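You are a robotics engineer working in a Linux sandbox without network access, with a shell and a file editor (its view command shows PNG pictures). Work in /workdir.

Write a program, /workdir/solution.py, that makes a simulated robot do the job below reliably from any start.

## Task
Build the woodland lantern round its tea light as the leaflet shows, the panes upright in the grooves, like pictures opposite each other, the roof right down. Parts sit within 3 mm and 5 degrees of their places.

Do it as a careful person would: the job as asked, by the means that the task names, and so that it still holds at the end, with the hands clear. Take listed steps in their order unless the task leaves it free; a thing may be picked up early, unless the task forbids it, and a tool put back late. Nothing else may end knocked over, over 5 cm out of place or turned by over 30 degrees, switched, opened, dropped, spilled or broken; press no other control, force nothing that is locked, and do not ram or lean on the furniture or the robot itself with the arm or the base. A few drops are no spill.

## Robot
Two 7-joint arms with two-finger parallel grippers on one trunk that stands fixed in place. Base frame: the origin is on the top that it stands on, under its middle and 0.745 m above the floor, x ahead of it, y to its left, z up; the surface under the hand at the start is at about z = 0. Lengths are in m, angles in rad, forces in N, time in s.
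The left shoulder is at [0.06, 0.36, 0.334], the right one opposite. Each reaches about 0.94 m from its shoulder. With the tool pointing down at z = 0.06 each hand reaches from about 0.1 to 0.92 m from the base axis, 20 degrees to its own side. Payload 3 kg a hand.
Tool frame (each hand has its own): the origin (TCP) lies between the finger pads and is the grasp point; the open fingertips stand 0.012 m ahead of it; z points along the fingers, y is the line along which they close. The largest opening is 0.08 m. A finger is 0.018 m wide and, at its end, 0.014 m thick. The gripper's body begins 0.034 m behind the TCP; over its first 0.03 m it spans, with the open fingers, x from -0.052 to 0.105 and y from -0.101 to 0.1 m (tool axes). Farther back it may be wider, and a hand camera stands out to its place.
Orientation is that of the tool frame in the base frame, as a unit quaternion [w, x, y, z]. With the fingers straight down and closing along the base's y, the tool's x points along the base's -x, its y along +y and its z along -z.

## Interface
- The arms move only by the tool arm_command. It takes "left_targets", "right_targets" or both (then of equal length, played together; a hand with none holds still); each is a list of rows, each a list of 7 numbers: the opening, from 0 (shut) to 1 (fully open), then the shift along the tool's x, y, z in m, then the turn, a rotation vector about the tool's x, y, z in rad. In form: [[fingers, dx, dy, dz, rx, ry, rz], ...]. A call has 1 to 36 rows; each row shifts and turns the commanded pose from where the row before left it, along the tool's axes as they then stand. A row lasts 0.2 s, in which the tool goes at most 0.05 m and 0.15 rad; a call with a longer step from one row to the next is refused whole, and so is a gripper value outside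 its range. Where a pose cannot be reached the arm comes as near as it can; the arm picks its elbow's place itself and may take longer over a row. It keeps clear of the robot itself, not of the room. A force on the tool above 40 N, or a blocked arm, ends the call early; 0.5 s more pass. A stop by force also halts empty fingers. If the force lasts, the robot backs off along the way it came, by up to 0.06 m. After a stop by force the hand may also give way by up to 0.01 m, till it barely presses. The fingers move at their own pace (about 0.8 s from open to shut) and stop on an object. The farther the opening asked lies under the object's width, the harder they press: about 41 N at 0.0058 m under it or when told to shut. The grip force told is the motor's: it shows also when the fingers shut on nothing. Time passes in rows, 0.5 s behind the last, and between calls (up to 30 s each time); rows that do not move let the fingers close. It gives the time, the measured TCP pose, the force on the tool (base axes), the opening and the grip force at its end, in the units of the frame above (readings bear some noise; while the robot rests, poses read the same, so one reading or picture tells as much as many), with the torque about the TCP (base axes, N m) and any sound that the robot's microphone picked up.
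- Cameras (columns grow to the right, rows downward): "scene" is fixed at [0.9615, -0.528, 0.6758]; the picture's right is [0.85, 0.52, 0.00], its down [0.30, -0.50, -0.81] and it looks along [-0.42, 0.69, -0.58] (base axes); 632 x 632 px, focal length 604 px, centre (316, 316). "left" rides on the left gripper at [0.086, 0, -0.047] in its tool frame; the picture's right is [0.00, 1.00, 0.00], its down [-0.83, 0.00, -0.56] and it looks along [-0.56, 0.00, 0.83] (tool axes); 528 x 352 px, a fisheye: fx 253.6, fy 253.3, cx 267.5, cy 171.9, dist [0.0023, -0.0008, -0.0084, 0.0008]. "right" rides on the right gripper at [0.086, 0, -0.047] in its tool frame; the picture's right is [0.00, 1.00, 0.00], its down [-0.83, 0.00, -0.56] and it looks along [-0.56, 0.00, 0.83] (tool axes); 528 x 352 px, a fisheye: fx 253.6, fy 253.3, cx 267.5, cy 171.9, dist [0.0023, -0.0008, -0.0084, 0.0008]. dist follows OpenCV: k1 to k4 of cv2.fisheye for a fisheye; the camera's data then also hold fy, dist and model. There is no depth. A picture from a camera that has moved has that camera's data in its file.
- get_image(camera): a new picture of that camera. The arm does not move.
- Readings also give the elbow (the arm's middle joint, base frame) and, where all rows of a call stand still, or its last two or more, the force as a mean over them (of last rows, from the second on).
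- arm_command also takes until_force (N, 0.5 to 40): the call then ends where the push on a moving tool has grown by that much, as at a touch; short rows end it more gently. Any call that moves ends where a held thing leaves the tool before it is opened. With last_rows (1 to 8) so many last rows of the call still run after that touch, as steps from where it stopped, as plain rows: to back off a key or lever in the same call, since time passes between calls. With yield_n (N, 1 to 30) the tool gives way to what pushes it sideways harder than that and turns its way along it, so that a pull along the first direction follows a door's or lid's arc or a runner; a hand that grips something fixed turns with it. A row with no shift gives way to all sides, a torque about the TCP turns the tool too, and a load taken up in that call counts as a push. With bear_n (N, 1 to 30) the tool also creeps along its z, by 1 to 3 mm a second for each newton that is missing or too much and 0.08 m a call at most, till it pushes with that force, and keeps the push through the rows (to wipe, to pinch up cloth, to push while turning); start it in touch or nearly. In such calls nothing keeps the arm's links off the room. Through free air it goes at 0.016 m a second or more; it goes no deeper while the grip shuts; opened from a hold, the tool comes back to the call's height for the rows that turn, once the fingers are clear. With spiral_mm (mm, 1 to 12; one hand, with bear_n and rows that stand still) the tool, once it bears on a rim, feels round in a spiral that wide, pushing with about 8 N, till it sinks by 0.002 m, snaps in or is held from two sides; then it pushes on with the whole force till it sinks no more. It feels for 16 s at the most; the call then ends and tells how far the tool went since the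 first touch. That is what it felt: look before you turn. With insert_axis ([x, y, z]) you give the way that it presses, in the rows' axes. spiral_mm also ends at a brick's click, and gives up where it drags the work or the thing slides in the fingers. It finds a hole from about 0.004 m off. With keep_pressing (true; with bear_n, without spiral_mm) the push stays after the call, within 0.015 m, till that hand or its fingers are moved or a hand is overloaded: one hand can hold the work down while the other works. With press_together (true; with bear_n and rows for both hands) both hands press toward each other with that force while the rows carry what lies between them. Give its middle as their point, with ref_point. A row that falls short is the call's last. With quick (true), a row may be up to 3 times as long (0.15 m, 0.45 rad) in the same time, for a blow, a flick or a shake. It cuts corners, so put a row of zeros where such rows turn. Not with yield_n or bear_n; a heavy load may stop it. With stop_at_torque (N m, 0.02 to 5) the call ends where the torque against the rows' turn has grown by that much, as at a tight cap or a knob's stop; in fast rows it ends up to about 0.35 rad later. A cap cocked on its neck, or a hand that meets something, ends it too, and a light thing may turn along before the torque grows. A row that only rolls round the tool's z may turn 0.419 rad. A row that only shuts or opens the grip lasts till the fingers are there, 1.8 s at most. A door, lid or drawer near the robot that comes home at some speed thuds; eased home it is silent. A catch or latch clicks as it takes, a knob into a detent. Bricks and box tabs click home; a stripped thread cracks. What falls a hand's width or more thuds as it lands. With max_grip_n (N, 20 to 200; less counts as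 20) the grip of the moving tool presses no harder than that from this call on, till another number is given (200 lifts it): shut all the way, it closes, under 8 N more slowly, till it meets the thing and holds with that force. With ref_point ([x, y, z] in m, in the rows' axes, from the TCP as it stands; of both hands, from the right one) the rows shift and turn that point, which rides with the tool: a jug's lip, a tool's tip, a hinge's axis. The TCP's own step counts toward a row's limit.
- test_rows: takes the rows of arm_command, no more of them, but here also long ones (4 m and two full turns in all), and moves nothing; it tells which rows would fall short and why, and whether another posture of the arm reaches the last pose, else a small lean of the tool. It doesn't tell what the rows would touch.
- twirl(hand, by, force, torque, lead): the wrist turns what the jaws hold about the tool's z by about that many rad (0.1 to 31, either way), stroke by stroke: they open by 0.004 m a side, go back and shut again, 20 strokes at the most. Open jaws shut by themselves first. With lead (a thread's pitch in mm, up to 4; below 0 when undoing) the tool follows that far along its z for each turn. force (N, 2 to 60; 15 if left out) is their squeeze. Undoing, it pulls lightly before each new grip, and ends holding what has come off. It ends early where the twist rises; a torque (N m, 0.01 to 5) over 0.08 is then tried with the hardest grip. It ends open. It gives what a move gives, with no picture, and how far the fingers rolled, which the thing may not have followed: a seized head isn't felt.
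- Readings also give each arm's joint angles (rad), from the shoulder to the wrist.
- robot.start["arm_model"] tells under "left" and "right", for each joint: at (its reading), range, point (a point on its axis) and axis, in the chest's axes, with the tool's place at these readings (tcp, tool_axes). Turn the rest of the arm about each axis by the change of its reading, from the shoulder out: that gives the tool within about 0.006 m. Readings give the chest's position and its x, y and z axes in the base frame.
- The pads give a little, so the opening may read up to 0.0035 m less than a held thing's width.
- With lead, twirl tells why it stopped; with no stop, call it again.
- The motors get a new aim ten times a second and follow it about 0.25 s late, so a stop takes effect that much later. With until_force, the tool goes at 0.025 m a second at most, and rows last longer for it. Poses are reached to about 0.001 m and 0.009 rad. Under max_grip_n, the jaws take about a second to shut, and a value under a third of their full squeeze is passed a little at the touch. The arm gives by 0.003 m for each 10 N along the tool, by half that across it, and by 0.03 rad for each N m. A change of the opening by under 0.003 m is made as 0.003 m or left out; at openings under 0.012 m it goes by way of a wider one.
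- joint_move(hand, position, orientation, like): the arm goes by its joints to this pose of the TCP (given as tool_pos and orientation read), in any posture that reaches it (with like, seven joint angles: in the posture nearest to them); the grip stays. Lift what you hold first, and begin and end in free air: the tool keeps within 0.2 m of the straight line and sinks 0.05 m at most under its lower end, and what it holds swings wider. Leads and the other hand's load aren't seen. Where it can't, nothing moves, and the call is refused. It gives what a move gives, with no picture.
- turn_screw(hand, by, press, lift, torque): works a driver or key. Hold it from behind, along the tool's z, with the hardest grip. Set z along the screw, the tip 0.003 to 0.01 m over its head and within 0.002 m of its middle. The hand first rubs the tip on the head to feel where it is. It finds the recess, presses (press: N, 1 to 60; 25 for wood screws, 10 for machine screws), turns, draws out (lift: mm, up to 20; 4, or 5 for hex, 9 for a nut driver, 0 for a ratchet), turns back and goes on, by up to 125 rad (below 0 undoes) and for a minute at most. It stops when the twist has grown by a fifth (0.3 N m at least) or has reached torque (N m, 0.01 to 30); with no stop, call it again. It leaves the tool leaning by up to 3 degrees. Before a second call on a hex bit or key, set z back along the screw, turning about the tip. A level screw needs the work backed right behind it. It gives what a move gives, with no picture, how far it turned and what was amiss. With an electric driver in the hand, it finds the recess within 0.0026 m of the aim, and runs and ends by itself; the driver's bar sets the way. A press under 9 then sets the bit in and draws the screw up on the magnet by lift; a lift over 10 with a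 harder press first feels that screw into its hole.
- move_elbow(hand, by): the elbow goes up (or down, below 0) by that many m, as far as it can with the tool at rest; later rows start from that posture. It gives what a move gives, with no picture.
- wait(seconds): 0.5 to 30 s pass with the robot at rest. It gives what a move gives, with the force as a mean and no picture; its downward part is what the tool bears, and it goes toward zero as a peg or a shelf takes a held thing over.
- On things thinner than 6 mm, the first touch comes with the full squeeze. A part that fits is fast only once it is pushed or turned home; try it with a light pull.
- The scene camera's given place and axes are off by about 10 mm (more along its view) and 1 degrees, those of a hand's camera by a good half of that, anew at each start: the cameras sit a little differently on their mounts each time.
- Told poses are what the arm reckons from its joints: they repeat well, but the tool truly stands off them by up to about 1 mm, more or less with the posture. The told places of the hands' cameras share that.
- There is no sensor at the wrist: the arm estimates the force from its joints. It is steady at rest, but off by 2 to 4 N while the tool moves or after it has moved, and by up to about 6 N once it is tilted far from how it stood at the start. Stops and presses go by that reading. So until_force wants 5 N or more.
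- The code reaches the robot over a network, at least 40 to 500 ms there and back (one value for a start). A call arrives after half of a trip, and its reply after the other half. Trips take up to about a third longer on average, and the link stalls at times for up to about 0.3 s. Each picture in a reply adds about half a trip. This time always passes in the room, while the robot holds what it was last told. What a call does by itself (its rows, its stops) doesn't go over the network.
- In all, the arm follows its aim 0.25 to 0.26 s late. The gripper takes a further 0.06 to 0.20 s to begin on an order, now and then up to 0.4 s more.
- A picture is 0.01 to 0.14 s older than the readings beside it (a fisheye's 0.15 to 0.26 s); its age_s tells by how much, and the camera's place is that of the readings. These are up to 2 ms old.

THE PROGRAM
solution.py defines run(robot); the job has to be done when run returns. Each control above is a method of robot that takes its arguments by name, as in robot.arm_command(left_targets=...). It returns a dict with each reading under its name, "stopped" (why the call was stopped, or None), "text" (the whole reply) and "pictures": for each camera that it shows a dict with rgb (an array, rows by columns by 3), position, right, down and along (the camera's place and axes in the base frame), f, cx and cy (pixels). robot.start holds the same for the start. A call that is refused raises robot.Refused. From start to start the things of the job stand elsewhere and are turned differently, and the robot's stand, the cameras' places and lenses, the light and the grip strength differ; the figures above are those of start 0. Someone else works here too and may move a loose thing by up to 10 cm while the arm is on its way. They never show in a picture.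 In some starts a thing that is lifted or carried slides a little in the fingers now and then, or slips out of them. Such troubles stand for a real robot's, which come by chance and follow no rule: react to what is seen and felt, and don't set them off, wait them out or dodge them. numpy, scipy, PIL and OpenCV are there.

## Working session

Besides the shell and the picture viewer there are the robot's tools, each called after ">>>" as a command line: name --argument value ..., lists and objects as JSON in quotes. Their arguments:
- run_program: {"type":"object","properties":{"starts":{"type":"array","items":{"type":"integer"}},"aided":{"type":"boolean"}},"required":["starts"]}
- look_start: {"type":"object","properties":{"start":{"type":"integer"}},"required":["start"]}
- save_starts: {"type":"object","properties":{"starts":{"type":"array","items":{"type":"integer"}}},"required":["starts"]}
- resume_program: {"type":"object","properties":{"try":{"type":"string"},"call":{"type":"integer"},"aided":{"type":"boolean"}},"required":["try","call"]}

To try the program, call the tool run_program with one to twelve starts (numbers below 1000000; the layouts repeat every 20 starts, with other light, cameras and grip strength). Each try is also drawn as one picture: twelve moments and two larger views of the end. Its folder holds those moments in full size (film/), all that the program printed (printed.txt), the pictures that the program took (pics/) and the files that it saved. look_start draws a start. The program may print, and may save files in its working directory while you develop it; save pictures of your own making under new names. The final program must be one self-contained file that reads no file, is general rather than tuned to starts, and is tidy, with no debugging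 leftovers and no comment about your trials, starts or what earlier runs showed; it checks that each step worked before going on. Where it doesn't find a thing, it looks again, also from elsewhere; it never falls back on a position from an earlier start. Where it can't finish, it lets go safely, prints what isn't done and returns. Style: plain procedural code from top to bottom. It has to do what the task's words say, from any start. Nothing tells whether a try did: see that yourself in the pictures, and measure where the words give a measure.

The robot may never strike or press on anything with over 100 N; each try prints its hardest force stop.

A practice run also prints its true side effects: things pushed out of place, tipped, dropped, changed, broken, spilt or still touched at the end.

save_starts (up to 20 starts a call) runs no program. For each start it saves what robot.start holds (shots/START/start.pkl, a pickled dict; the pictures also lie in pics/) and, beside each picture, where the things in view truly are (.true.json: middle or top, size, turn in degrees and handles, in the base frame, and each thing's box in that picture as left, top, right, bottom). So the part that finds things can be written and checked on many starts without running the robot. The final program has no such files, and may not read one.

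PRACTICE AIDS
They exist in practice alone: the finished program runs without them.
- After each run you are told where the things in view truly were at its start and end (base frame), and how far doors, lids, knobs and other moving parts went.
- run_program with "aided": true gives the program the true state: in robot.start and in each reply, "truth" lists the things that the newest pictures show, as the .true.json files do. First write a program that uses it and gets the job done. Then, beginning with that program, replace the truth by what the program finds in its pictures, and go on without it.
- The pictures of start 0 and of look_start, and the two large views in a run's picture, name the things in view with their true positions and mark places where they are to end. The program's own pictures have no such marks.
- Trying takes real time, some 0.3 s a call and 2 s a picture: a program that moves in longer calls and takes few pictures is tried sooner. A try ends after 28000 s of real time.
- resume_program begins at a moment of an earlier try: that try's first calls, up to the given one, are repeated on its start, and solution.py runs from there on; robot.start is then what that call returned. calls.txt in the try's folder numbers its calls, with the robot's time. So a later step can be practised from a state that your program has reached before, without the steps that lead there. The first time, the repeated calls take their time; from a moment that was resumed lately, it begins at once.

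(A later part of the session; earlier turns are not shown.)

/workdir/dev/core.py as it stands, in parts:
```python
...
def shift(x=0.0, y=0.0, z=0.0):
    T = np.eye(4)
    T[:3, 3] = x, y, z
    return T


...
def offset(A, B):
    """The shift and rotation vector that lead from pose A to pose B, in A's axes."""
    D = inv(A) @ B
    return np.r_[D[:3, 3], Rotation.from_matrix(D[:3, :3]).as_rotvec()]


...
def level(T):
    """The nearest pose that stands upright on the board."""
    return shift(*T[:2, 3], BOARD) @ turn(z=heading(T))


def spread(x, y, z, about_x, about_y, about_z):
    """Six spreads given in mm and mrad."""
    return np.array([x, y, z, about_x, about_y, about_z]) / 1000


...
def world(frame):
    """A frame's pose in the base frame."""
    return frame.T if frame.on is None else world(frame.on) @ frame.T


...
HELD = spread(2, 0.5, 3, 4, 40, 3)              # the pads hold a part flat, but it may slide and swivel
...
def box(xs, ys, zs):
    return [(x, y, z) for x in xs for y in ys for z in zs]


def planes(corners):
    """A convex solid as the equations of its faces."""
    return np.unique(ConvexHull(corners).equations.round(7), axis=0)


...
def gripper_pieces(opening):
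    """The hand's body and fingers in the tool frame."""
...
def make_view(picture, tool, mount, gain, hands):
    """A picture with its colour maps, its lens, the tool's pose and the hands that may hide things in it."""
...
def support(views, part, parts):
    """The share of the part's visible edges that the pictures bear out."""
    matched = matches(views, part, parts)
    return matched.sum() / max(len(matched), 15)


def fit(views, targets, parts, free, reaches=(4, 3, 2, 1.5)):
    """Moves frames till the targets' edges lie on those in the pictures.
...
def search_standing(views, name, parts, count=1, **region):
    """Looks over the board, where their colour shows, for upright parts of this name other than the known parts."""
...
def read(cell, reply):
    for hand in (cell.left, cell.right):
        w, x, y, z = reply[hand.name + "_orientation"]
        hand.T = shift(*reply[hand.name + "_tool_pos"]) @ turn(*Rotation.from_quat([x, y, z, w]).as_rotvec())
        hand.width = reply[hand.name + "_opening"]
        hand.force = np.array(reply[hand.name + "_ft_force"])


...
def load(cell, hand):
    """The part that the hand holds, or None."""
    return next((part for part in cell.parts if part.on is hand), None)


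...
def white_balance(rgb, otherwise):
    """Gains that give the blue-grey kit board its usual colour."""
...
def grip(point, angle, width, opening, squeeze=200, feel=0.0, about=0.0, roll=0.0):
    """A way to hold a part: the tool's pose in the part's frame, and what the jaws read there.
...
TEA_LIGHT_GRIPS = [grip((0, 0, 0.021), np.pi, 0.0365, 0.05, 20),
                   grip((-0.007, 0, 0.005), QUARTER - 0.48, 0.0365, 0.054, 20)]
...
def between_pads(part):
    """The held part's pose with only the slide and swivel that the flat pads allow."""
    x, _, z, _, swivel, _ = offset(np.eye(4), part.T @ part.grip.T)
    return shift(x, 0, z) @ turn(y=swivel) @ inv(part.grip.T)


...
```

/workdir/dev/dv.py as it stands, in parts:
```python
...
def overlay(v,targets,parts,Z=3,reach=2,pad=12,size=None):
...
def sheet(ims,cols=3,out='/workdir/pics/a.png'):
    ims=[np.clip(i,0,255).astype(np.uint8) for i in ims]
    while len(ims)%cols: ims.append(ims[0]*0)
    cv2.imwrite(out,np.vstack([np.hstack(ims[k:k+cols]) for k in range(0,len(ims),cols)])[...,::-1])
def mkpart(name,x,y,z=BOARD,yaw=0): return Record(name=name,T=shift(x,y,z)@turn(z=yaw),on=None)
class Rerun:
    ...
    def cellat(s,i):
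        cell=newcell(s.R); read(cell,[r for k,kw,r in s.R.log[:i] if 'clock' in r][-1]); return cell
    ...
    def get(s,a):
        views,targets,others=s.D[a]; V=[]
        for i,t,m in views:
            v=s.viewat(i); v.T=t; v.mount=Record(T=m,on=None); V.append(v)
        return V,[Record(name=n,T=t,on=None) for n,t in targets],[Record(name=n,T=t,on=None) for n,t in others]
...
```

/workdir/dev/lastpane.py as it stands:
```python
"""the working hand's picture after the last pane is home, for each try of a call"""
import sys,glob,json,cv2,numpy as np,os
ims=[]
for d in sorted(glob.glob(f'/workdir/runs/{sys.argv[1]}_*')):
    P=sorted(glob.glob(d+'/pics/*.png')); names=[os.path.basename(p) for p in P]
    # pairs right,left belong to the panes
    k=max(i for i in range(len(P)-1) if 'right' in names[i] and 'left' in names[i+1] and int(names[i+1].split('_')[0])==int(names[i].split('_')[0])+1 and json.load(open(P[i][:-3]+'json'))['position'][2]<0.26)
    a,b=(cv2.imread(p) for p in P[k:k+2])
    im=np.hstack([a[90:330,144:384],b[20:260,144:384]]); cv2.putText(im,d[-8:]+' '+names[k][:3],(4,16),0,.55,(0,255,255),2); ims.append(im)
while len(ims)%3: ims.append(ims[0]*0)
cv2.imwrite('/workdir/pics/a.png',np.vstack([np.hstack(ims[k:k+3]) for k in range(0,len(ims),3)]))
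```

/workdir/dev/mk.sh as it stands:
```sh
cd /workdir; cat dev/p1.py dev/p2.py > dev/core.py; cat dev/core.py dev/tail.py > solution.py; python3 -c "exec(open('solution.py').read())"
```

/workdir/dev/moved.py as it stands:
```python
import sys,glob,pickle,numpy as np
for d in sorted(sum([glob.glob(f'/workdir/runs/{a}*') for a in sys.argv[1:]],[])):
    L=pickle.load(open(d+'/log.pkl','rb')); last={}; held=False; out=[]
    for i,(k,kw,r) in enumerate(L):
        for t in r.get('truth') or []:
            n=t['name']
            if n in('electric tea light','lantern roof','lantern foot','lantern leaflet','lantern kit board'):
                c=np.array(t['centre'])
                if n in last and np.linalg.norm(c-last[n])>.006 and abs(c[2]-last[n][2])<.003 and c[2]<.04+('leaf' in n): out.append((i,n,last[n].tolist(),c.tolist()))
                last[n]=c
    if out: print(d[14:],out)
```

>>> run_program --starts '[110,111,112,113,114,115,116,117,118,119]'

```text
start 110: the program ran to its end; ended at 470 s after 306 calls; force stops 0; side effects: none; picture: runs/032_start110/film.png
truly, at the start (base frame, m): electric tea light middle [0.667, 0.011, 0.028], turned -173.0 degrees; grooved post middle [0.41, 0.046, 0.059], turned 90.0 degrees; grooved post middle [0.41, 0.092, 0.059], turned 90.0 degrees; grooved post middle [0.41, 0.138, 0.059], turned 90.0 degrees; grooved post middle [0.41, 0.184, 0.059], turned 90.0 degrees; fir pane middle [0.415, -0.265, 0.05], turned 90.0 degrees; toadstool pane middle [0.415, -0.37, 0.05], turned 90.0 degrees; toadstool pane middle [0.51, -0.265, 0.05], turned 90.0 degrees; fir pane middle [0.51, -0.37, 0.05], turned 90.0 degrees; lantern roof middle [0.572, 0.139, 0.036], turned 1.0 degrees; lantern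 foot middle [0.49, -0.1, 0.019], turned 90.0 degrees; lantern kit board middle [0.525, -0.1, 0.012], turned 90.0 degrees; lantern leaflet middle [0.25, -0.132, 0.133], turned 90.0 degrees
truly, at the end (base frame, m): grooved post middle [0.45, -0.141, 0.065], turned -180.0 degrees; grooved post middle [0.45, -0.061, 0.065], turned 180.0 degrees; grooved post middle [0.53, -0.141, 0.065], turned -180.0 degrees; grooved post middle [0.53, -0.061, 0.065], turned 90.0 degrees; toadstool pane middle [0.491, -0.061, 0.07], turned 0.0 degrees; toadstool pane middle [0.491, -0.141, 0.07], turned 0.0 degrees; fir pane middle [0.531, -0.101, 0.07], turned 90.0 degrees; lantern roof middle [0.491, -0.101, 0.135], turned 0.0 degrees; lantern foot middle [0.49, -0.101, 0.019], turned 90.0 degrees; lantern leaflet middle [0.25, -0.132, 0.133], turned 90.0 degrees; lantern kit board middle [0.525, -0.1, 0.012], turned 90.0 degrees
The lantern is built.

start 111: the program ran to its end; ended at 730 s after 450 calls; force stops 0; side effects: none; picture: runs/032_start111/film.png
truly, at the start (base frame, m): electric tea light middle [0.62, 0.121, 0.028], turned 134.0 degrees; grooved post middle [0.46, 0.146, 0.059], turned 90.0 degrees; grooved post middle [0.46, 0.192, 0.059], turned 90.0 degrees; grooved post middle [0.46, 0.238, 0.059], turned 90.0 degrees; grooved post middle [0.46, 0.284, 0.059], turned 90.0 degrees; fir pane middle [0.465, -0.165, 0.05], turned 90.0 degrees; toadstool pane middle [0.465, -0.27, 0.05], turned 90.0 degrees; toadstool pane middle [0.56, -0.165, 0.05], turned 90.0 degrees; fir pane middle [0.56, -0.27, 0.05], turned 90.0 degrees; lantern roof middle [0.596, 0.268, 0.036], turned 131.0 degrees; lantern leaflet middle [0.28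, -0.007, 0.133], turned 86.0 degrees; lantern foot middle [0.54, 0.0, 0.019], turned 90.0 degrees; lantern kit board middle [0.575, 0.0, 0.012], turned 90.0 degrees
truly, at the end (base frame, m): grooved post middle [0.504, -0.043, 0.065], turned -179.0 degrees; grooved post middle [0.504, 0.037, 0.065], turned -180.0 degrees; grooved post middle [0.584, -0.043, 0.065], turned -180.0 degrees; grooved post middle [0.584, 0.038, 0.065], turned 90.0 degrees; fir pane middle [0.504, -0.003, 0.07], turned 90.0 degrees; toadstool pane middle [0.544, 0.038, 0.07], turned 0.0 degrees; toadstool pane middle [0.544, -0.042, 0.07], turned 0.0 degrees; fir pane middle [0.584, -0.002, 0.07], turned 90.0 degrees; lantern roof middle [0.544, -0.003, 0.135], turned -180.0 degrees; lantern foot middle [0.544, -0.003, 0.019], turned 90.0 degrees; lantern leaflet middle [0.28, -0.007, 0.133], turned 86.0 degrees; lantern kit board middle [0.575, 0.0, 0.012], turned 90.0 degrees
Setback with the tea light: it does not go in.
Setback with the tea light: it is not where it was seen.
The lantern is built.

start 112: the program ran to its end; ended at 591 s after 347 calls; force stops 0; side effects: none; picture: runs/032_start112/film.png
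truly, at the start (base frame, m): electric tea light middle [0.689, 0.149, 0.028], turned 36.0 degrees; grooved post middle [0.46, 0.146, 0.059], turned 90.0 degrees; grooved post middle [0.46, 0.192, 0.059], turned 90.0 degrees; grooved post middle [0.46, 0.238, 0.059], turned 90.0 degrees; grooved post middle [0.46, 0.284, 0.059], turned 90.0 degrees; fir pane middle [0.465, -0.165, 0.05], turned 90.0 degrees; toadstool pane middle [0.465, -0.27, 0.05], turned 90.0 degrees; toadstool pane middle [0.56, -0.165, 0.05], turned 90.0 degrees; fir pane middle [0.56, -0.27, 0.05], turned 90.0 degrees; lantern roof middle [0.595, 0.272, 0.036], turned 124.0 degrees; lantern foot middle [0.54, 0.0, 0.019], turned 90.0 degrees; lantern kit board middle [0.575, 0.0, 0.012], turned 90.0 degrees; lantern leaflet middle [0.293, -0.017, 0.133], turned 90.0 degrees
truly, at the end (base frame, m): grooved post middle [0.502, -0.041, 0.065], turned -180.0 degrees; grooved post middle [0.502, 0.039, 0.065], turned -180.0 degrees; grooved post middle [0.582, -0.041, 0.065], turned -180.0 degrees; grooved post middle [0.582, 0.039, 0.065], turned 91.0 degrees; fir pane middle [0.502, -0.001, 0.07], turned 90.0 degrees; toadstool pane middle [0.543, -0.041, 0.07], turned 0.0 degrees; fir pane middle [0.582, 0.0, 0.07], turned 90.0 degrees; lantern roof middle [0.542, -0.001, 0.135], turned -180.0 degrees; lantern leaflet middle [0.293, -0.017, 0.133], turned 90.0 degrees; lantern foot middle [0.542, -0.001, 0.019], turned 90.0 degrees; lantern kit board middle [0.575, 0.0, 0.012], turned 90.0 degrees
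The lantern is built.

start 113: the program ran to its end; ended at 622 s after 363 calls; force stops 0; side effects: none; picture: runs/032_start113/film.png
truly, at the start (base frame, m): electric tea light middle [0.688, -0.01, 0.028], turned -147.0 degrees; grooved post middle [0.46, 0.046, 0.059], turned 90.0 degrees; grooved post middle [0.46, 0.092, 0.059], turned 90.0 degrees; grooved post middle [0.46, 0.138, 0.059], turned 90.0 degrees; grooved post middle [0.46, 0.184, 0.059], turned 90.0 degrees; fir pane middle [0.465, -0.265, 0.05], turned 90.0 degrees; toadstool pane middle [0.465, -0.37, 0.05], turned 90.0 degrees; toadstool pane middle [0.56, -0.265, 0.05], turned 90.0 degrees; fir pane middle [0.56, -0.37, 0.05], turned 90.0 degrees; lantern roof middle [0.619, 0.176, 0.036], turned -164.0 degrees; lantern leaflet middle [0.279, -0.112, 0.133], turned 85.0 degrees; lantern foot middle [0.54, -0.1, 0.019], turned 90.0 degrees; lantern kit board middle [0.575, -0.1, 0.012], turned 90.0 degrees
truly, at the end (base frame, m): grooved post middle [0.501, -0.14, 0.065], turned -180.0 degrees; grooved post middle [0.501, -0.06, 0.065], turned -179.0 degrees; grooved post middle [0.581, -0.14, 0.065], turned -180.0 degrees; grooved post middle [0.581, -0.06, 0.065], turned 90.0 degrees; fir pane middle [0.501, -0.1, 0.07], turned 90.0 degrees; toadstool pane middle [0.541, -0.14, 0.07], turned 0.0 degrees; fir pane middle [0.581, -0.1, 0.07], turned 90.0 degrees; lantern roof middle [0.54, -0.1, 0.135], turned -90.0 degrees; lantern leaflet middle [0.279, -0.112, 0.133], turned 85.0 degrees; lantern foot middle [0.541, -0.1, 0.019], turned 90.0 degrees; lantern kit board middle [0.575, -0.1, 0.012], turned 90.0 degrees
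Setback with the fir pane: stopped in row 3 (right hand): the held thing left the tool; the commanded pose is now the measured one.
The lantern is built.

start 114: the program ran to its end; ended at 486 s after 302 calls; force stops 0; side effects: none; picture: runs/032_start114/film.png
truly, at the start (base frame, m): electric tea light middle [0.717, 0.216, 0.028], turned -24.0 degrees; grooved post middle [0.46, 0.146, 0.059], turned 90.0 degrees; grooved post middle [0.46, 0.192, 0.059], turned 90.0 degrees; grooved post middle [0.46, 0.238, 0.059], turned 90.0 degrees; grooved post middle [0.46, 0.284, 0.059], turned 90.0 degrees; fir pane middle [0.465, -0.165, 0.05], turned 90.0 degrees; toadstool pane middle [0.465, -0.27, 0.05], turned 90.0 degrees; toadstool pane middle [0.56, -0.165, 0.05], turned 90.0 degrees; fir pane middle [0.56, -0.27, 0.05], turned 90.0 degrees; lantern roof middle [0.572, 0.329, 0.036], turned 147.0 degrees; lantern foot middle [0.54, 0.0, 0.019], turned 90.0 degrees; lantern kit board middle [0.575, 0.0, 0.012], turned 90.0 degrees; lantern leaflet middle [0.291, -0.014, 0.133], turned 90.0 degrees
truly, at the end (base frame, m): grooved post middle [0.5, -0.04, 0.065], turned -180.0 degrees; grooved post middle [0.5, 0.04, 0.065], turned -180.0 degrees; grooved post middle [0.58, -0.039, 0.065], turned -180.0 degrees; grooved post middle [0.58, 0.041, 0.065], turned 90.0 degrees; fir pane middle [0.5, 0.0, 0.07], turned 90.0 degrees; toadstool pane middle [0.54, 0.041, 0.07], turned 0.0 degrees; toadstool pane middle [0.54, -0.039, 0.07], turned 0.0 degrees; fir pane middle [0.58, 0.0, 0.07], turned 90.0 degrees; lantern roof middle [0.54, 0.0, 0.135], turned -180.0 degrees; lantern leaflet middle [0.291, -0.014, 0.133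], turned 90.0 degrees; lantern foot middle [0.54, 0.0, 0.019], turned 90.0 degrees; lantern kit board middle [0.575, 0.0, 0.012], turned 90.0 degrees
The lantern is built.

start 115: the program ran to its end; ended at 603 s after 369 calls; force stops 0; side effects: none; picture: runs/032_start115/film.png
truly, at the start (base frame, m): electric tea light middle [0.619, 0.124, 0.028], turned 159.0 degrees; grooved post middle [0.46, 0.146, 0.059], turned 90.0 degrees; grooved post middle [0.46, 0.192, 0.059], turned 90.0 degrees; grooved post middle [0.46, 0.238, 0.059], turned 90.0 degrees; grooved post middle [0.46, 0.284, 0.059], turned 90.0 degrees; fir pane middle [0.465, -0.165, 0.05], turned 90.0 degrees; toadstool pane middle [0.465, -0.27, 0.05], turned 90.0 degrees; toadstool pane middle [0.56, -0.165, 0.05], turned 90.0 degrees; fir pane middle [0.56, -0.27, 0.05], turned 90.0 degrees; lantern roof middle [0.553, 0.309, 0.036], turned 75.0 degrees; lantern foot middle [0.54, 0.0, 0.019], turned 90.0 degrees; lantern leaflet middle [0.306, -0.106, 0.133], turned 91.0 degrees; lantern kit board middle [0.575, 0.0, 0.012], turned 90.0 degrees
truly, at the end (base frame, m): grooved post middle [0.499, -0.039, 0.065], turned -179.0 degrees; grooved post middle [0.498, 0.041, 0.065], turned -179.0 degrees; grooved post middle [0.579, -0.039, 0.065], turned -180.0 degrees; grooved post middle [0.579, 0.041, 0.065], turned 91.0 degrees; fir pane middle [0.499, 0.001, 0.07], turned 91.0 degrees; toadstool pane middle [0.539, -0.039, 0.07], turned 0.0 degrees; fir pane middle [0.579, 0.001, 0.07], turned 90.0 degrees; lantern roof middle [0.539, 0.001, 0.135], turned 91.0 degrees; lantern leaflet middle [0.306, -0.106, 0.133], turned 91.0 degrees; lantern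 foot middle [0.539, 0.001, 0.019], turned 90.0 degrees; lantern kit board middle [0.574, 0.0, 0.012], turned 90.0 degrees
Setback with the toadstool pane: stopped in row 8 (right hand): the held thing left the tool; the commanded pose is now the measured one.
The lantern is built.

start 116: the program ran to its end; ended at 558 s after 346 calls; force stops 0; side effects: none; picture: runs/032_start116/film.png
truly, at the start (base frame, m): electric tea light middle [0.696, 0.148, 0.028], turned 54.0 degrees; grooved post middle [0.46, 0.146, 0.059], turned 90.0 degrees; grooved post middle [0.46, 0.192, 0.059], turned 90.0 degrees; grooved post middle [0.46, 0.238, 0.059], turned 90.0 degrees; grooved post middle [0.46, 0.284, 0.059], turned 90.0 degrees; fir pane middle [0.465, -0.165, 0.05], turned 90.0 degrees; toadstool pane middle [0.465, -0.27, 0.05], turned 90.0 degrees; toadstool pane middle [0.56, -0.165, 0.05], turned 90.0 degrees; fir pane middle [0.56, -0.27, 0.05], turned 90.0 degrees; lantern roof middle [0.62, 0.272, 0.036], turned -59.0 degrees; lantern leaflet middle [0.289, 0.05, 0.133], turned 93.0 degrees; lantern foot middle [0.54, 0.0, 0.019], turned 90.0 degrees; lantern kit board middle [0.575, 0.0, 0.012], turned 90.0 degrees
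truly, at the end (base frame, m): grooved post middle [0.501, -0.039, 0.065], turned 180.0 degrees; grooved post middle [0.501, 0.041, 0.065], turned 180.0 degrees; grooved post middle [0.58, -0.04, 0.065], turned 180.0 degrees; grooved post middle [0.581, 0.041, 0.065], turned 90.0 degrees; fir pane middle [0.501, 0.001, 0.07], turned 90.0 degrees; toadstool pane middle [0.541, 0.041, 0.07], turned 0.0 degrees; toadstool pane middle [0.541, -0.04, 0.07], turned 0.0 degrees; fir pane middle [0.581, 0.001, 0.07], turned 90.0 degrees; lantern roof middle [0.54, 0.001, 0.135], turned 0.0 degrees; lantern leaflet middle [0.289, 0.05, 0.133], turned 93.0 degrees; lantern foot middle [0.541, 0.001, 0.019], turned 90.0 degrees; lantern kit board middle [0.575, 0.0, 0.012], turned 90.0 degrees
Setback with the roof: stopped in row 8 (left hand): the held thing left the tool; the commanded pose is now the measured one.
The lantern is built.

start 117: the program ran to its end; ended at 452 s after 315 calls; force stops 0; side effects: none; picture: runs/032_start117/film.png
truly, at the start (base frame, m): electric tea light middle [0.611, 0.171, 0.028], turned -55.0 degrees; grooved post middle [0.36, 0.246, 0.059], turned 90.0 degrees; grooved post middle [0.36, 0.292, 0.059], turned 90.0 degrees; grooved post middle [0.36, 0.338, 0.059], turned 90.0 degrees; grooved post middle [0.36, 0.384, 0.059], turned 90.0 degrees; fir pane middle [0.365, -0.065, 0.05], turned 90.0 degrees; toadstool pane middle [0.365, -0.17, 0.05], turned 90.0 degrees; toadstool pane middle [0.46, -0.065, 0.05], turned 90.0 degrees; fir pane middle [0.46, -0.17, 0.05], turned 90.0 degrees; lantern roof middle [0.493, 0.3, 0.036], turned -81.0 degrees; lantern foot middle [0.44, 0.1, 0.019],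 turned 90.0 degrees; lantern kit board middle [0.475, 0.1, 0.012], turned 90.0 degrees; lantern leaflet middle [0.192, 0.033, 0.133], turned 89.0 degrees
truly, at the end (base frame, m): grooved post middle [0.4, 0.06, 0.065], turned 180.0 degrees; grooved post middle [0.4, 0.14, 0.065], turned -180.0 degrees; grooved post middle [0.48, 0.06, 0.065], turned 180.0 degrees; grooved post middle [0.48, 0.14, 0.065], turned 90.0 degrees; toadstool pane middle [0.44, 0.141, 0.07], turned 0.0 degrees; toadstool pane middle [0.44, 0.06, 0.07], turned 0.0 degrees; fir pane middle [0.48, 0.101, 0.07], turned 90.0 degrees; lantern roof middle [0.44, 0.1, 0.135], turned -90.0 degrees; lantern foot middle [0.44, 0.1, 0.019], turned 90.0 degrees; lantern kit board middle [0.475, 0.1, 0.012], turned 90.0 degrees; lantern leaflet middle [0.192, 0.033, 0.133], turned 89.0 degrees
The lantern is built.

start 118: the program ran to its end; ended at 497 s after 334 calls; force stops 0; side effects: none; picture: runs/032_start118/film.png
truly, at the start (base frame, m): electric tea light middle [0.565, 0.091, 0.028], turned 168.0 degrees; grooved post middle [0.36, 0.146, 0.059], turned 90.0 degrees; grooved post middle [0.36, 0.192, 0.059], turned 90.0 degrees; grooved post middle [0.36, 0.238, 0.059], turned 90.0 degrees; grooved post middle [0.36, 0.284, 0.059], turned 90.0 degrees; fir pane middle [0.365, -0.165, 0.05], turned 90.0 degrees; toadstool pane middle [0.365, -0.27, 0.05], turned 90.0 degrees; toadstool pane middle [0.46, -0.165, 0.05], turned 90.0 degrees; fir pane middle [0.46, -0.27, 0.05], turned 90.0 degrees; lantern roof middle [0.544, 0.325, 0.036], turned 55.0 degrees; lantern foot middle [0.44, 0.0, 0.019], turned 90.0 degrees; lantern kit board middle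 [0.475, 0.0, 0.012], turned 90.0 degrees
truly, at the end (base frame, m): grooved post middle [0.399, -0.04, 0.065], turned -180.0 degrees; grooved post middle [0.399, 0.04, 0.065], turned -180.0 degrees; grooved post middle [0.479, -0.04, 0.065], turned -180.0 degrees; grooved post middle [0.479, 0.04, 0.065], turned 90.0 degrees; toadstool pane middle [0.439, 0.04, 0.07], turned 0.0 degrees; toadstool pane middle [0.439, -0.04, 0.07], turned 0.0 degrees; fir pane middle [0.479, 0.0, 0.07], turned 90.0 degrees; lantern roof middle [0.439, 0.0, 0.135], turned 91.0 degrees; lantern foot middle [0.439, 0.0, 0.019], turned 90.0 degrees; lantern kit board middle [0.475, 0.0, 0.012], turned 90.0 degrees; lantern leaflet middle [0.18, -0.063, 0.133], turned 88.0 degrees
Setback with the tea light: it is not where it was seen.
The lantern is built.

start 119: the program ran to its end; ended at 494 s after 356 calls; force stops 0; side effects: none; picture: runs/032_start119/film.png
truly, at the start (base frame, m): electric tea light middle [0.661, 0.185, 0.028], turned 146.0 degrees; grooved post middle [0.46, 0.146, 0.059], turned 90.0 degrees; grooved post middle [0.46, 0.192, 0.059], turned 90.0 degrees; grooved post middle [0.46, 0.238, 0.059], turned 90.0 degrees; grooved post middle [0.46, 0.284, 0.059], turned 90.0 degrees; fir pane middle [0.465, -0.165, 0.05], turned 90.0 degrees; toadstool pane middle [0.465, -0.27, 0.05], turned 90.0 degrees; toadstool pane middle [0.56, -0.165, 0.05], turned 90.0 degrees; fir pane middle [0.56, -0.27, 0.05], turned 90.0 degrees; lantern roof middle [0.569, 0.325, 0.036], turned -89.0 degrees; lantern foot middle [0.54, 0.0, 0.019], turned 90.0 degrees; lantern leaflet middle [0.298, -0.02, 0.133], turned 89.0 degrees;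 lantern kit board middle [0.575, 0.0, 0.012], turned 90.0 degrees
truly, at the end (base frame, m): grooved post middle [0.503, -0.044, 0.065], turned -179.0 degrees; grooved post middle [0.502, 0.036, 0.065], turned -179.0 degrees; grooved post middle [0.583, -0.043, 0.065], turned -180.0 degrees; grooved post middle [0.582, 0.037, 0.065], turned 91.0 degrees; fir pane middle [0.503, -0.004, 0.07], turned 91.0 degrees; toadstool pane middle [0.543, -0.044, 0.07], turned 1.0 degrees; fir pane middle [0.583, -0.003, 0.07], turned 91.0 degrees; lantern roof middle [0.543, -0.004, 0.135], turned -89.0 degrees; lantern leaflet middle [0.298, -0.02, 0.133], turned 89.0 degrees; lantern foot middle [0.543, -0.004, 0.019], turned 91.0 degrees; lantern kit board middle [0.575, 0.0, 0.012], turned 90.0 degrees
The lantern is built.
```

```bash
cd /workdir && sed -i 's/a\[90:330,144:384\],b\[20:260,144:384\]/cv2.resize(a[30:330,200:500],(200,200)),cv2.resize(b[90:270,174:354],(200,200))/; s/len(ims)%3/len(ims)%4/; s/ims\[k:k+3\]) for k in range(0,len(ims),3)/ims[k:k+4]) for k in range(0,len(ims),4)/' dev/lastpane.py && python3 dev/lastpane.py 032; ls runs/032_start111/pics | grep png | head -90 | tail -72 | tr '\n' ' '; echo; ls runs/032_start118/pics | grep png | head -32 | tail -16 | tr '\n' ' '
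```

```text
041_right.png 045_left.png 053_left.png 054_right.png 056_left.png 057_right.png 060_left.png 061_right.png 063_left.png 064_right.png 066_left.png 067_right.png 070_left.png 071_right.png 073_left.png 074_right.png 077_left.png 078_right.png 080_left.png 081_right.png 083_left.png 084_right.png 087_left.png 088_right.png 090_left.png 091_right.png 093_left.png 094_right.png 097_left.png 098_right.png 100_left.png 101_right.png 103_left.png 104_right.png 107_left.png 108_right.png 110_left.png 111_right.png 113_left.png 114_right.png 117_left.png 118_right.png 120_left.png 121_right.png 139_left.png 141_left.png 143_left.png 146_left.png 150_right.png 153_right.png 155_right.png 157_right.png 163_left.png 176_left.png 178_left.png 181_left.png 183_left.png 187_right.png 190_right.png 192_right.png 194_right.png 200_left.png 206_left.png 207_right.png 209_left.png 210_right.png 213_left.png 214_right.png 216_left.png 217_right.png 227_left.png 228_right.png 
036_right.png 038_right.png 041_right.png 044_left.png 059_left.png 061_left.png 064_left.png 066_left.png 071_right.png 073_right.png 076_right.png 078_right.png 084_left.png 091_left.png 092_right.png 094_left.png 
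```

View /workdir/pics/a.png

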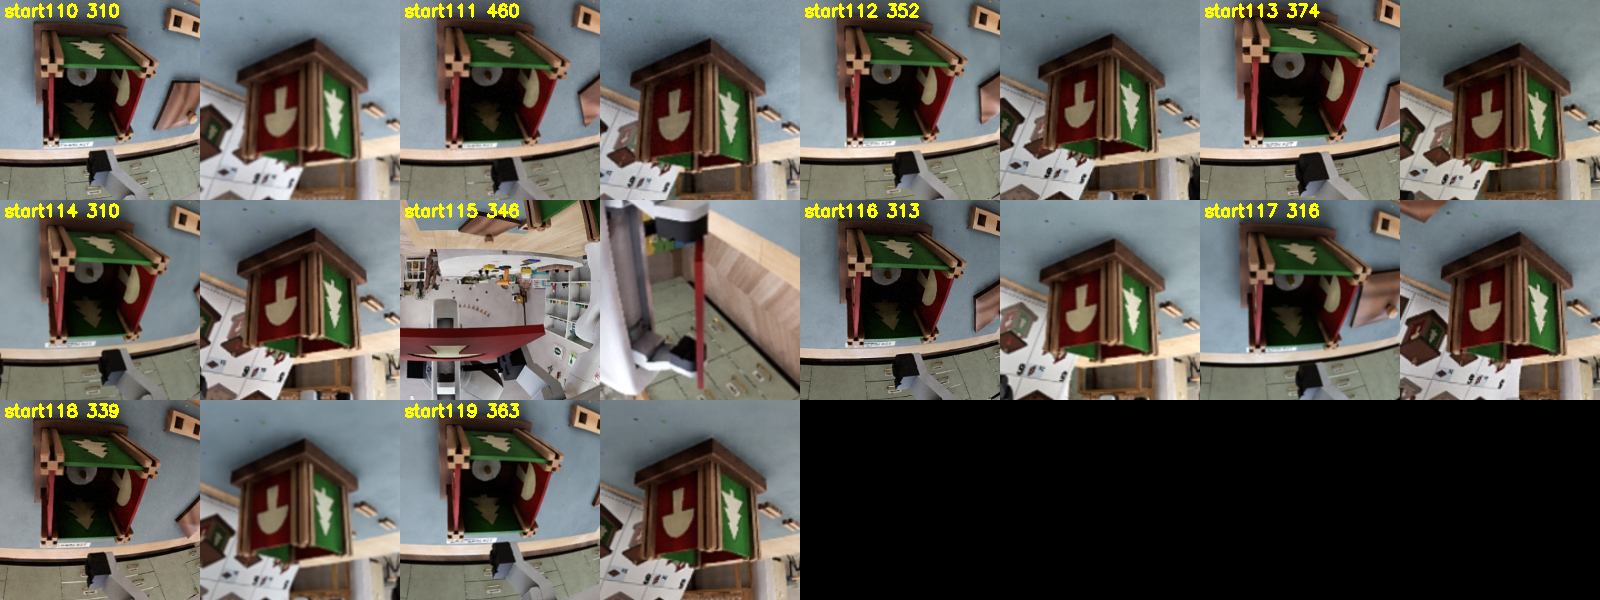

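```bash
cd /workdir && ls runs/032_start115/pics | grep png | tail -22 | tr '\n' ' '; python3 - <<'E'
import cv2,numpy as np,glob
def im(r,n,box=(164,364,120,320),z=1.3):
    p=glob.glob(f'/workdir/runs/032_start{r}/pics/{n:03d}_*.png')[0]; a=cv2.imread(p)[box[2]:box[3],box[0]:box[1]]
    a=cv2.resize(a,(260,260),interpolation=cv2.INTER_CUBIC); cv2.putText(a,f'{r} {n}',(4,16),0,.55,(0,255,255),2); return a
S=(204,324,110,230)
rows=[[im(111,45),im(111,53),im(111,56),im(111,60),im(111,63),im(111,163)],
      [im(111,54,S),im(111,57,S),im(111,61,S),im(111,64,S),im(111,121,S),im(111,200)],
      [im(118,44,(88,440,0,352)),im(118,84,(88,440,0,352)),im(118,44),im(118,84),im(111,206),im(111,217,S)]]
cv2.imwrite('/workdir/pics/a.png',np.vstack([np.hstack(r) for r in rows]))
E
```

```text
346_right.png 347_left.png 349_left.png 361_left.png 362_right.png 364_left.png 365_right.png 367_left.png 368_right.png 378_left.png 379_right.png 381_left.png 387_left.png 388_right.png 390_left.png 391_right.png 394_left.png 395_right.png 397_left.png 398_right.png 407_left.png 408_right.png 
```

View /workdir/pics/a.png

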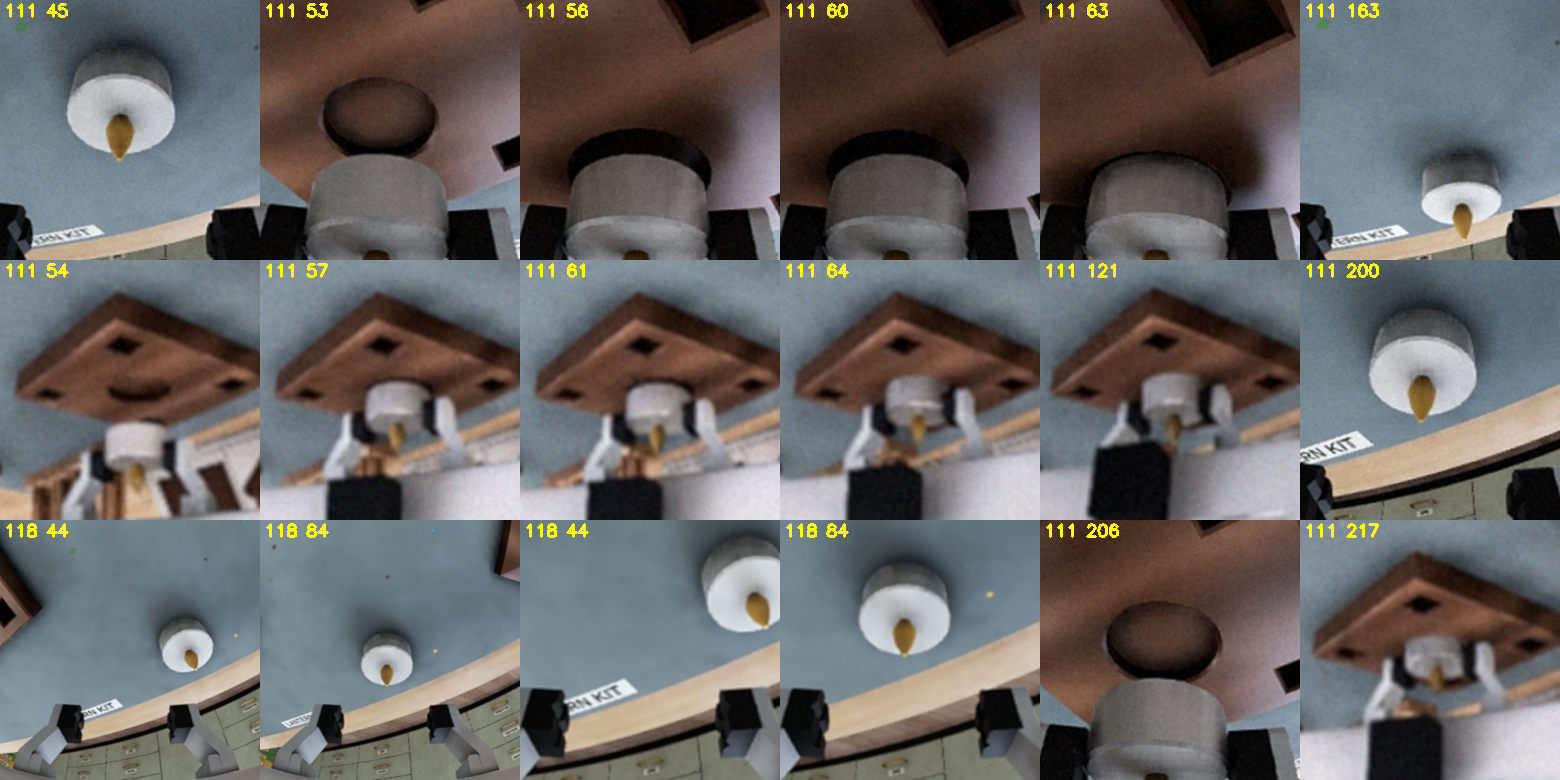

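```bash
cd /workdir && sh dev/mk.sh && cat >> solution.py <<'E'
STEPS = STEPS[:1]
E
```

```text
(no output)
```

>>> run_program --starts '[111,118]' --aided true

```text
start 111: the program ran to its end; ended at 142 s after 60 calls; force stops 0; side effects: none; picture: runs/033_start111/film.png
truly, at the start (base frame, m): electric tea light middle [0.62, 0.121, 0.028], turned 134.0 degrees; grooved post middle [0.46, 0.146, 0.059], turned 90.0 degrees; grooved post middle [0.46, 0.192, 0.059], turned 90.0 degrees; grooved post middle [0.46, 0.238, 0.059], turned 90.0 degrees; grooved post middle [0.46, 0.284, 0.059], turned 90.0 degrees; fir pane middle [0.465, -0.165, 0.05], turned 90.0 degrees; toadstool pane middle [0.465, -0.27, 0.05], turned 90.0 degrees; toadstool pane middle [0.56, -0.165, 0.05], turned 90.0 degrees; fir pane middle [0.56, -0.27, 0.05], turned 90.0 degrees; lantern roof middle [0.596, 0.268, 0.036], turned 131.0 degrees; lantern leaflet middle [0.28, -0.007, 0.133], turned 86.0 degrees; lantern foot middle [0.54, 0.0, 0.019], turned 90.0 degrees; lantern kit board middle [0.575, 0.0, 0.012], turned 90.0 degrees
truly, at the end (base frame, m): electric tea light middle [0.541, 0.0, 0.041], turned 133.0 degrees; grooved post middle [0.46, 0.146, 0.059], turned 90.0 degrees; grooved post middle [0.46, 0.192, 0.059], turned 90.0 degrees; grooved post middle [0.46, 0.238, 0.059], turned 90.0 degrees; grooved post middle [0.46, 0.284, 0.059], turned 90.0 degrees; fir pane middle [0.465, -0.165, 0.05], turned 90.0 degrees; toadstool pane middle [0.465, -0.27, 0.05], turned 90.0 degrees; toadstool pane middle [0.56, -0.165, 0.05], turned 90.0 degrees; fir pane middle [0.56, -0.27, 0.05], turned 90.0 degrees; lantern roof middle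 [0.596, 0.268, 0.036], turned 131.0 degrees; lantern foot middle [0.541, 0.0, 0.019], turned 90.0 degrees; lantern leaflet middle [0.28, -0.007, 0.133], turned 86.0 degrees; lantern kit board middle [0.575, 0.0, 0.012], turned 90.0 degrees
 59   gauge [0.77 0.89 0.85 0.84] seat [-0.1 0.2 0. -1.4 0.6 -1. ]
The lantern is built.
 calls 61 cpu 44

start 118: the program ran to its end; ended at 124 s after 60 calls; force stops 0; side effects: none; picture: runs/033_start118/film.png
truly, at the start (base frame, m): electric tea light middle [0.565, 0.091, 0.028], turned 168.0 degrees; grooved post middle [0.36, 0.146, 0.059], turned 90.0 degrees; grooved post middle [0.36, 0.192, 0.059], turned 90.0 degrees; grooved post middle [0.36, 0.238, 0.059], turned 90.0 degrees; grooved post middle [0.36, 0.284, 0.059], turned 90.0 degrees; fir pane middle [0.365, -0.165, 0.05], turned 90.0 degrees; toadstool pane middle [0.365, -0.27, 0.05], turned 90.0 degrees; toadstool pane middle [0.46, -0.165, 0.05], turned 90.0 degrees; fir pane middle [0.46, -0.27, 0.05], turned 90.0 degrees; lantern roof middle [0.544, 0.325, 0.036], turned 55.0 degrees; lantern foot middle [0.44, 0.0, 0.019], turned 90.0 degrees; lantern kit board middle [0.475, 0.0, 0.012], turned 90.0 degrees
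truly, at the end (base frame, m): electric tea light middle [0.442, -0.001, 0.041], turned 169.0 degrees; grooved post middle [0.36, 0.146, 0.059], turned 90.0 degrees; grooved post middle [0.36, 0.192, 0.059], turned 90.0 degrees; grooved post middle [0.36, 0.238, 0.059], turned 90.0 degrees; grooved post middle [0.36, 0.284, 0.059], turned 90.0 degrees; fir pane middle [0.365, -0.165, 0.05], turned 90.0 degrees; toadstool pane middle [0.365, -0.27, 0.05], turned 90.0 degrees; toadstool pane middle [0.46, -0.165, 0.05], turned 90.0 degrees; fir pane middle [0.46, -0.27, 0.05], turned 90.0 degrees; lantern roof middle [0.544, 0.325, 0.036], turned 55.0 degrees; lantern foot middle [0.441, 0.0, 0.019], turned 90.0 degrees; lantern kit board middle [0.475, 0.0, 0.012], turned 90.0 degrees; lantern leaflet middle [0.18, -0.063, 0.133], turned 88.0 degrees
 59   gauge [0.89 0.93 0.87 0.83] seat [0.4 -0.1 0.1 -0.2 -1. 0.2]
The lantern is built.
 calls 61 cpu 37
```

```bash
cd /workdir && cp dev/final_v1.py solution.py; python3 dev/moved.py 033; grep -v -E "kept|rest" runs/033_start111/log.txt | cut -c1-150 | head -40; grep -E "stock|look|TROUBLE" runs/033_start118/log.txt | cut -c1-120
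```

```text
 19 cal left 7 [3.8 -2.9 14.3 -0.5 4.6 -9.1] [539.7 -1. 9. ] [0.96 0.92 0.92 0.98 1. 1. 0.99] [0.22 0.33 0.73 0.53 0.39 0.43 0.2 ]
 33 cal right 7 [2.5 -4.2 4.8 -7. -7. -4.3] [540.3 0.3 9.1] [0.92 0.85 0.92 0.88 0.9 0.97 0.98] [0.17 0.53 0.48 0.37 0.29 0.46 0.25]
 33 stock foot 1.00 [540.   0.] roof 0.92 [596. 268.] tea  0.84 [620. 121.] fir  0.56 [ 465. -166.] fir  0.56 [ 561. -271.] toad 0.72 [ 465. -271.] to
 33 tea light left
 33   choose 0 12.0 [-0. -0. -0.51]
 36   look 0.69 [619.8 120.7 8.9]
 39   grip 0.0366 [-0.4 0.1 0.2 -4.4 -1.2 1.2] [0.7 0.4 0.7]
 43   slide? -49 90/153 56/134 [-7.7 -0.4 1.4 0.2 441.3 -0.1]
 43   gauge [0.78 0.92 0.61 0.7 ] seat [0.1 -0. 35.1 3.4 -34.5 0.8] hand [-0.6 0.3 0.9 0.2 -33.6 0. ]
 46   slide? -27 93/154 65/125 [-8.4 -0.3 1.7 1. 458.7 0.1]
 46   gauge [0.68 0.9 0.68 0.58] seat [-0.7 0.5 10.8 3.4 11.9 2. ] hand [-1.4 0.2 1.1 -0.2 -22.4 0. ]
 46   line [0.7 -4. ]
 47   lower 10.8 False [0.9 0. 3.9] [541.2 -0.5 43.1]
 49   slide? 15 87/127 95/128 [2.1 -0.2 -0.5 0.5 30.6 -0. ]
 49   gauge [0.57 0.78 0.73 0.58] seat [0.1 -1.1 0.3 3.1 -11.8 2.3] hand [1. -0.1 0.1 -1.1 -44.1 -0. ]
 49   enter 1.1441333522101973 6.508853723170238
 50   lower 2.3 True [1.1 0. 0.9] [541.1 -0.4 42.6]
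 55   lower 29.0 True [-0.2 0.6 1.3] [542. -0.5 53. ]
 55   press True 0.1
 59   gauge [0.77 0.89 0.85 0.84] seat [-0.1 0.2 0. -1.4 0.6 -1. ]
The lantern is built.
 33 stock foot 1.00 [440.   0.] roof 0.88 [542. 325.] tea  0.87 [565.  91.] fir  0.74 [ 460. -271.] fir  0.60 [ 364. -16
 35   look 0.69 [566.2 91.7 8.9]
```

```bash
cd /workdir && cat > dev/pv.py <<'E'
exec(open('/workdir/dev/dv.py').read())
import json,os
NOM=np.eye(4); NOM[:3,:3]=Rotation.from_matrix(np.array([[0,1,0],[-0.8268,0,-0.5625],[-0.5625,0,0.8268]]).T).as_matrix(); NOM[:3,3]=(0.086,0,-0.047)
def mounts(run):
    X=Rerun(run); M={}
    for a in X.D:
        for i,t,m in X.D[a][0]:
            cam=X.R.log[i][1]['camera']; p=X.R.log[i][2]['pictures'][cam]; C=np.eye(4); C[:3,:3]=Rotation.from_matrix(np.c_[p['right'],p['down'],p['along']]).as_matrix(); C[:3,3]=p['position']
            M[cam]=(m,inv(getattr(X.cellat(i),cam).T)@C)
    return M
def picview(run,n,M,width=0.08,others=[]):
    p=glob.glob(f'/workdir/runs/{run}/pics/{n:03d}_*.png')[0]; cam=p.split('_')[-1][:-4]; j=json.load(open(p[:-3]+'json')); j['rgb']=cv2.imread(p)[...,::-1].copy()
    C=np.eye(4); C[:3,:3]=Rotation.from_matrix(np.c_[j['right'],j['down'],j['along']]).as_matrix(); C[:3,3]=j['position']
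    T=C@inv(M[cam][1]); v=make_view(j,T,Record(T=M[cam][0],on=None),white_balance(j['rgb'],np.ones(3)),[(t,[planes(q) for q in gripper_pieces(w)],0.002) for t,w in [(T,width)]+others]); return v
def nums(run,cam): return [int(os.path.basename(p).split('_')[0]) for p in sorted(glob.glob(f'/workdir/runs/{run}/pics/*{cam}.png'))]
E
python3 - <<'E'
exec(open('/workdir/dev/pv.py').read())
for s,groups in ((118,None),(111,None)):
    M=mounts(f'033_start{s}'); run=f'032_start{s}'; N=nums(run,'left'); print(s,N[:12])
    G={118:[N[5:9],[59,61,64,66]],111:[N[5:9],[139,141,143,146],[176,178,181,183]]}[s]
    for g in G:
        V=[picview(run,n,M) for n in g]; f=search_standing(V,'tea light',[]); print(g,[(p.T[:3,3]*1e3,round(p.share,2)) for p in f])
run='032_start111'
foot=mkpart('foot',0.540,0.0); 
for n in [53,56,60,63,66,70,73,77,80,83,117,120,206,209,213,216]:
    own=picview(run,n,M,0.0366); side=picview(run,n+1,M,0.08,[(own.T,0.0366)]); V=[own,side]
    hand=Record(T=own.T,on=None); part=Record(name='tea light',T=inv(TEA_LIGHT_GRIPS[0].T),on=hand,grip=TEA_LIGHT_GRIPS[0])
    free=[(foot,level(foot.T),spread(3,3,.7,2,2,20)),(side,side.told,spread(1.5,1.5,1.5,3,3,3))]
    fit(V,[foot],[foot,part],free,(8,5,4,3)); fit(V,[part],[foot,part],[(part,between_pads(part),HELD)],(5,4,3,2)); fit(V,[foot,part],[foot,part],free+[(part,between_pads(part),HELD)],(2,1.5,1.5))
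    print(n,'tool',own.T[:3,3]*1e3,'foot',foot.T[:3,3]*1e3,'seat',(offset(foot.T@shift(z=.013),world(part))*1e3)[:5].round(1),'hand',(offset(inv(part.grip.T),part.T)*1e3).round(1)[[0,2,4]],[round(support([v],part,[foot,part]),2) for v in V])
E
```

```text
118 [0, 3, 8, 10, 13, 15, 18, 20, 23, 44, 59, 61]
[15, 18, 20, 23] [(array([564.169,  90.268,   9.334]), np.float64(0.84))]
[59, 61, 64, 66] [(array([578.818, 143.69 ,   9.327]), np.float64(0.91))]
111 [0, 3, 8, 10, 13, 15, 18, 20, 23, 45, 53, 56]
[15, 18, 20, 23] [(array([620.061, 119.946,   8.863]), np.float64(0.9))]
[139, 141, 143, 146] [(array([621.473, 119.106,   8.478]), np.float64(0.86))]
[176, 178, 181, 183] [(array([680.079, 106.687,   8.772]), np.float64(0.88))]
53 tool [540.753   0.002  77.783] foot [540.059  -0.502   9.792] seat [ -0.    1.2  34.8  -8.2 -24.3] hand [ -0.9   0.8 -27. ] [np.float64(0.51), np.float64(0.75)]
56 tool [542.19   -1.719  53.529] foot [540.49    0.012   9.744] seat [ 0.8 -0.9 10.4  6.2  3.2] hand [ -0.8   0.6 -19.6] [np.float64(0.62), np.float64(0.73)]
60 tool [541.27   -0.712  54.292] foot [540.46   -0.076   9.817] seat [ 0.6 -0.3 10.7  4.  -5. ] hand [  0.1   0.2 -28.7] [np.float64(0.58), np.float64(0.78)]
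63 tool [541.575  -0.926  47.911] foot [540.64   -0.616  10.166] seat [  0.5   0.3   4.6  -5.2 -38.2] hand [ -0.2   0.8 -62.4] [np.float64(0.65), np.float64(0.8)]
66 tool [541.362  -0.965  62.325] foot [541.004  -0.265   9.7  ] seat [-0.7 -0.1 17.9 12.2 24.1] hand [-0.7 -0.8  1.7] [np.float64(0.62), np.float64(0.56)]
70 tool [542.127  -1.279  56.13 ] foot [542.407  -0.55    9.817] seat [-1.1 -0.4 11.6  2.3  8.2] hand [-0.7 -0.7  0.7] [np.float64(0.62), np.float64(0.74)]
73 tool [543.566  -0.471  55.647] foot [542.226  -0.324   9.845] seat [  0.9   0.3  12.2  -8.3 -46.9] hand [ -0.8   0.4 -37.2] [np.float64(0.6), np.float64(0.64)]
77 tool [543.731  -0.592  49.211] foot [542.661  -0.267   9.982] seat [  1.9  -0.9   5.6 -20.4 -89.2] hand [  0.8   0.3 -81. ] [np.float64(0.76), np.float64(0.5)]
80 tool [543.32   -0.416  62.714] foot [541.097  -0.247   9.9  ] seat [  2.2  -0.1  18.8  -9.4 -53.6] hand [ -0.3   0.  -44.3] [np.float64(0.53), np.float64(0.85)]
83 tool [543.107  -1.769  54.392] foot [541.079  -0.39    9.916] seat [ 0.4 -0.3 11.3 -2.9 -4.1] hand [ -0.8   0.7 -59. ] [np.float64(0.62), np.float64(0.75)]
117 tool [546.811  -3.469  53.727] foot [543.589  -1.92    9.994] seat [ 2.2 -1.2 10.5 13.6 30.8] hand [   2.5    0.9 -139.6] [np.float64(0.6), np.float64(0.86)]
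120 tool [546.797  -3.258  48.205] foot [543.791  -1.874  10.016] seat [ 1.1 -0.6  5.5  5.2  0.6] hand [   1.4    1.3 -171. ] [np.float64(0.64), np.float64(0.64)]
206 tool [543.828  -1.935  77.461] foot [544.344  -1.833   9.723] seat [  0.3  -0.3  34.5  -6.2 -22.1] hand [  0.9   0.8 -28.3] [np.float64(0.56), np.float64(0.81)]
209 tool [542.158  -0.43   54.003] foot [543.499  -2.006   9.956] seat [ -0.9   1.6  10.9  -6.7 -16.6] hand [  0.5   0.9 -22.4] [np.float64(0.65), np.float64(0.71)]
213 tool [543.023  -1.971  54.307] foot [543.668  -2.176  10.115] seat [-0.4  0.4 11.   1.8 -2.5] hand [  0.6   0.8 -24.1] [np.float64(0.65), np.float64(0.72)]
216 tool [543.522  -2.388  43.419] foot [543.783  -1.957   9.895] seat [ 0.7 -0.8  0.   0.  -9.5] hand [  1.4   0.5 -30.5] [np.float64(0.62), np.float64(0.66)]
```

```bash
cd /workdir && python3 - <<'E'
exec(open('/workdir/dev/dv.py').read())
import re
ims=[]; sw=[]
for d in sorted(glob.glob('/workdir/runs/0[23]*')):
    try: L=open(d+'/log.txt').read().splitlines()
    except: continue
    k=[i for i,l in enumerate(L) if 'tea light left' in l]
    if not k: continue
    g=[l for l in L[k[0]:k[0]+12] if ' gauge' in l and 'hand' in l]
    if len(g)>1: sw.append([np.array(l.split('hand [')[1].strip(' ]').split(),float)[[0,2,4]] for l in g[:2]])
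sw=np.array(sw); print(len(sw),np.median(sw,0),sw.std(0))
for run,a in (('033_start111',43),('031_start104',43),('033_start118',42)):
    X=Rerun(run); a=min(k for k in X.D if k>=a); V,T,O=X.get(a); p=[t for t in T if t.name=='tea light'][0]
    for v in V: v.hands=[(h.T,[planes(q) for q in gripper_pieces(h.width)],0.002) for h in (X.cellat(a).left,X.cellat(a).right)]
    ims+=[overlay(v,[p],T+O,Z=6,size=(480,400),pad=10) for v in V]
sheet([ims[0],ims[2],ims[4],ims[1],ims[3],ims[5]],3)
E
```

```text
31 [[ -0.4   0.2   9.9]
 [ -0.8   0.3 -12.3]] [[ 1.263  0.679 29.892]
 [ 1.167  0.695 20.06 ]]
```

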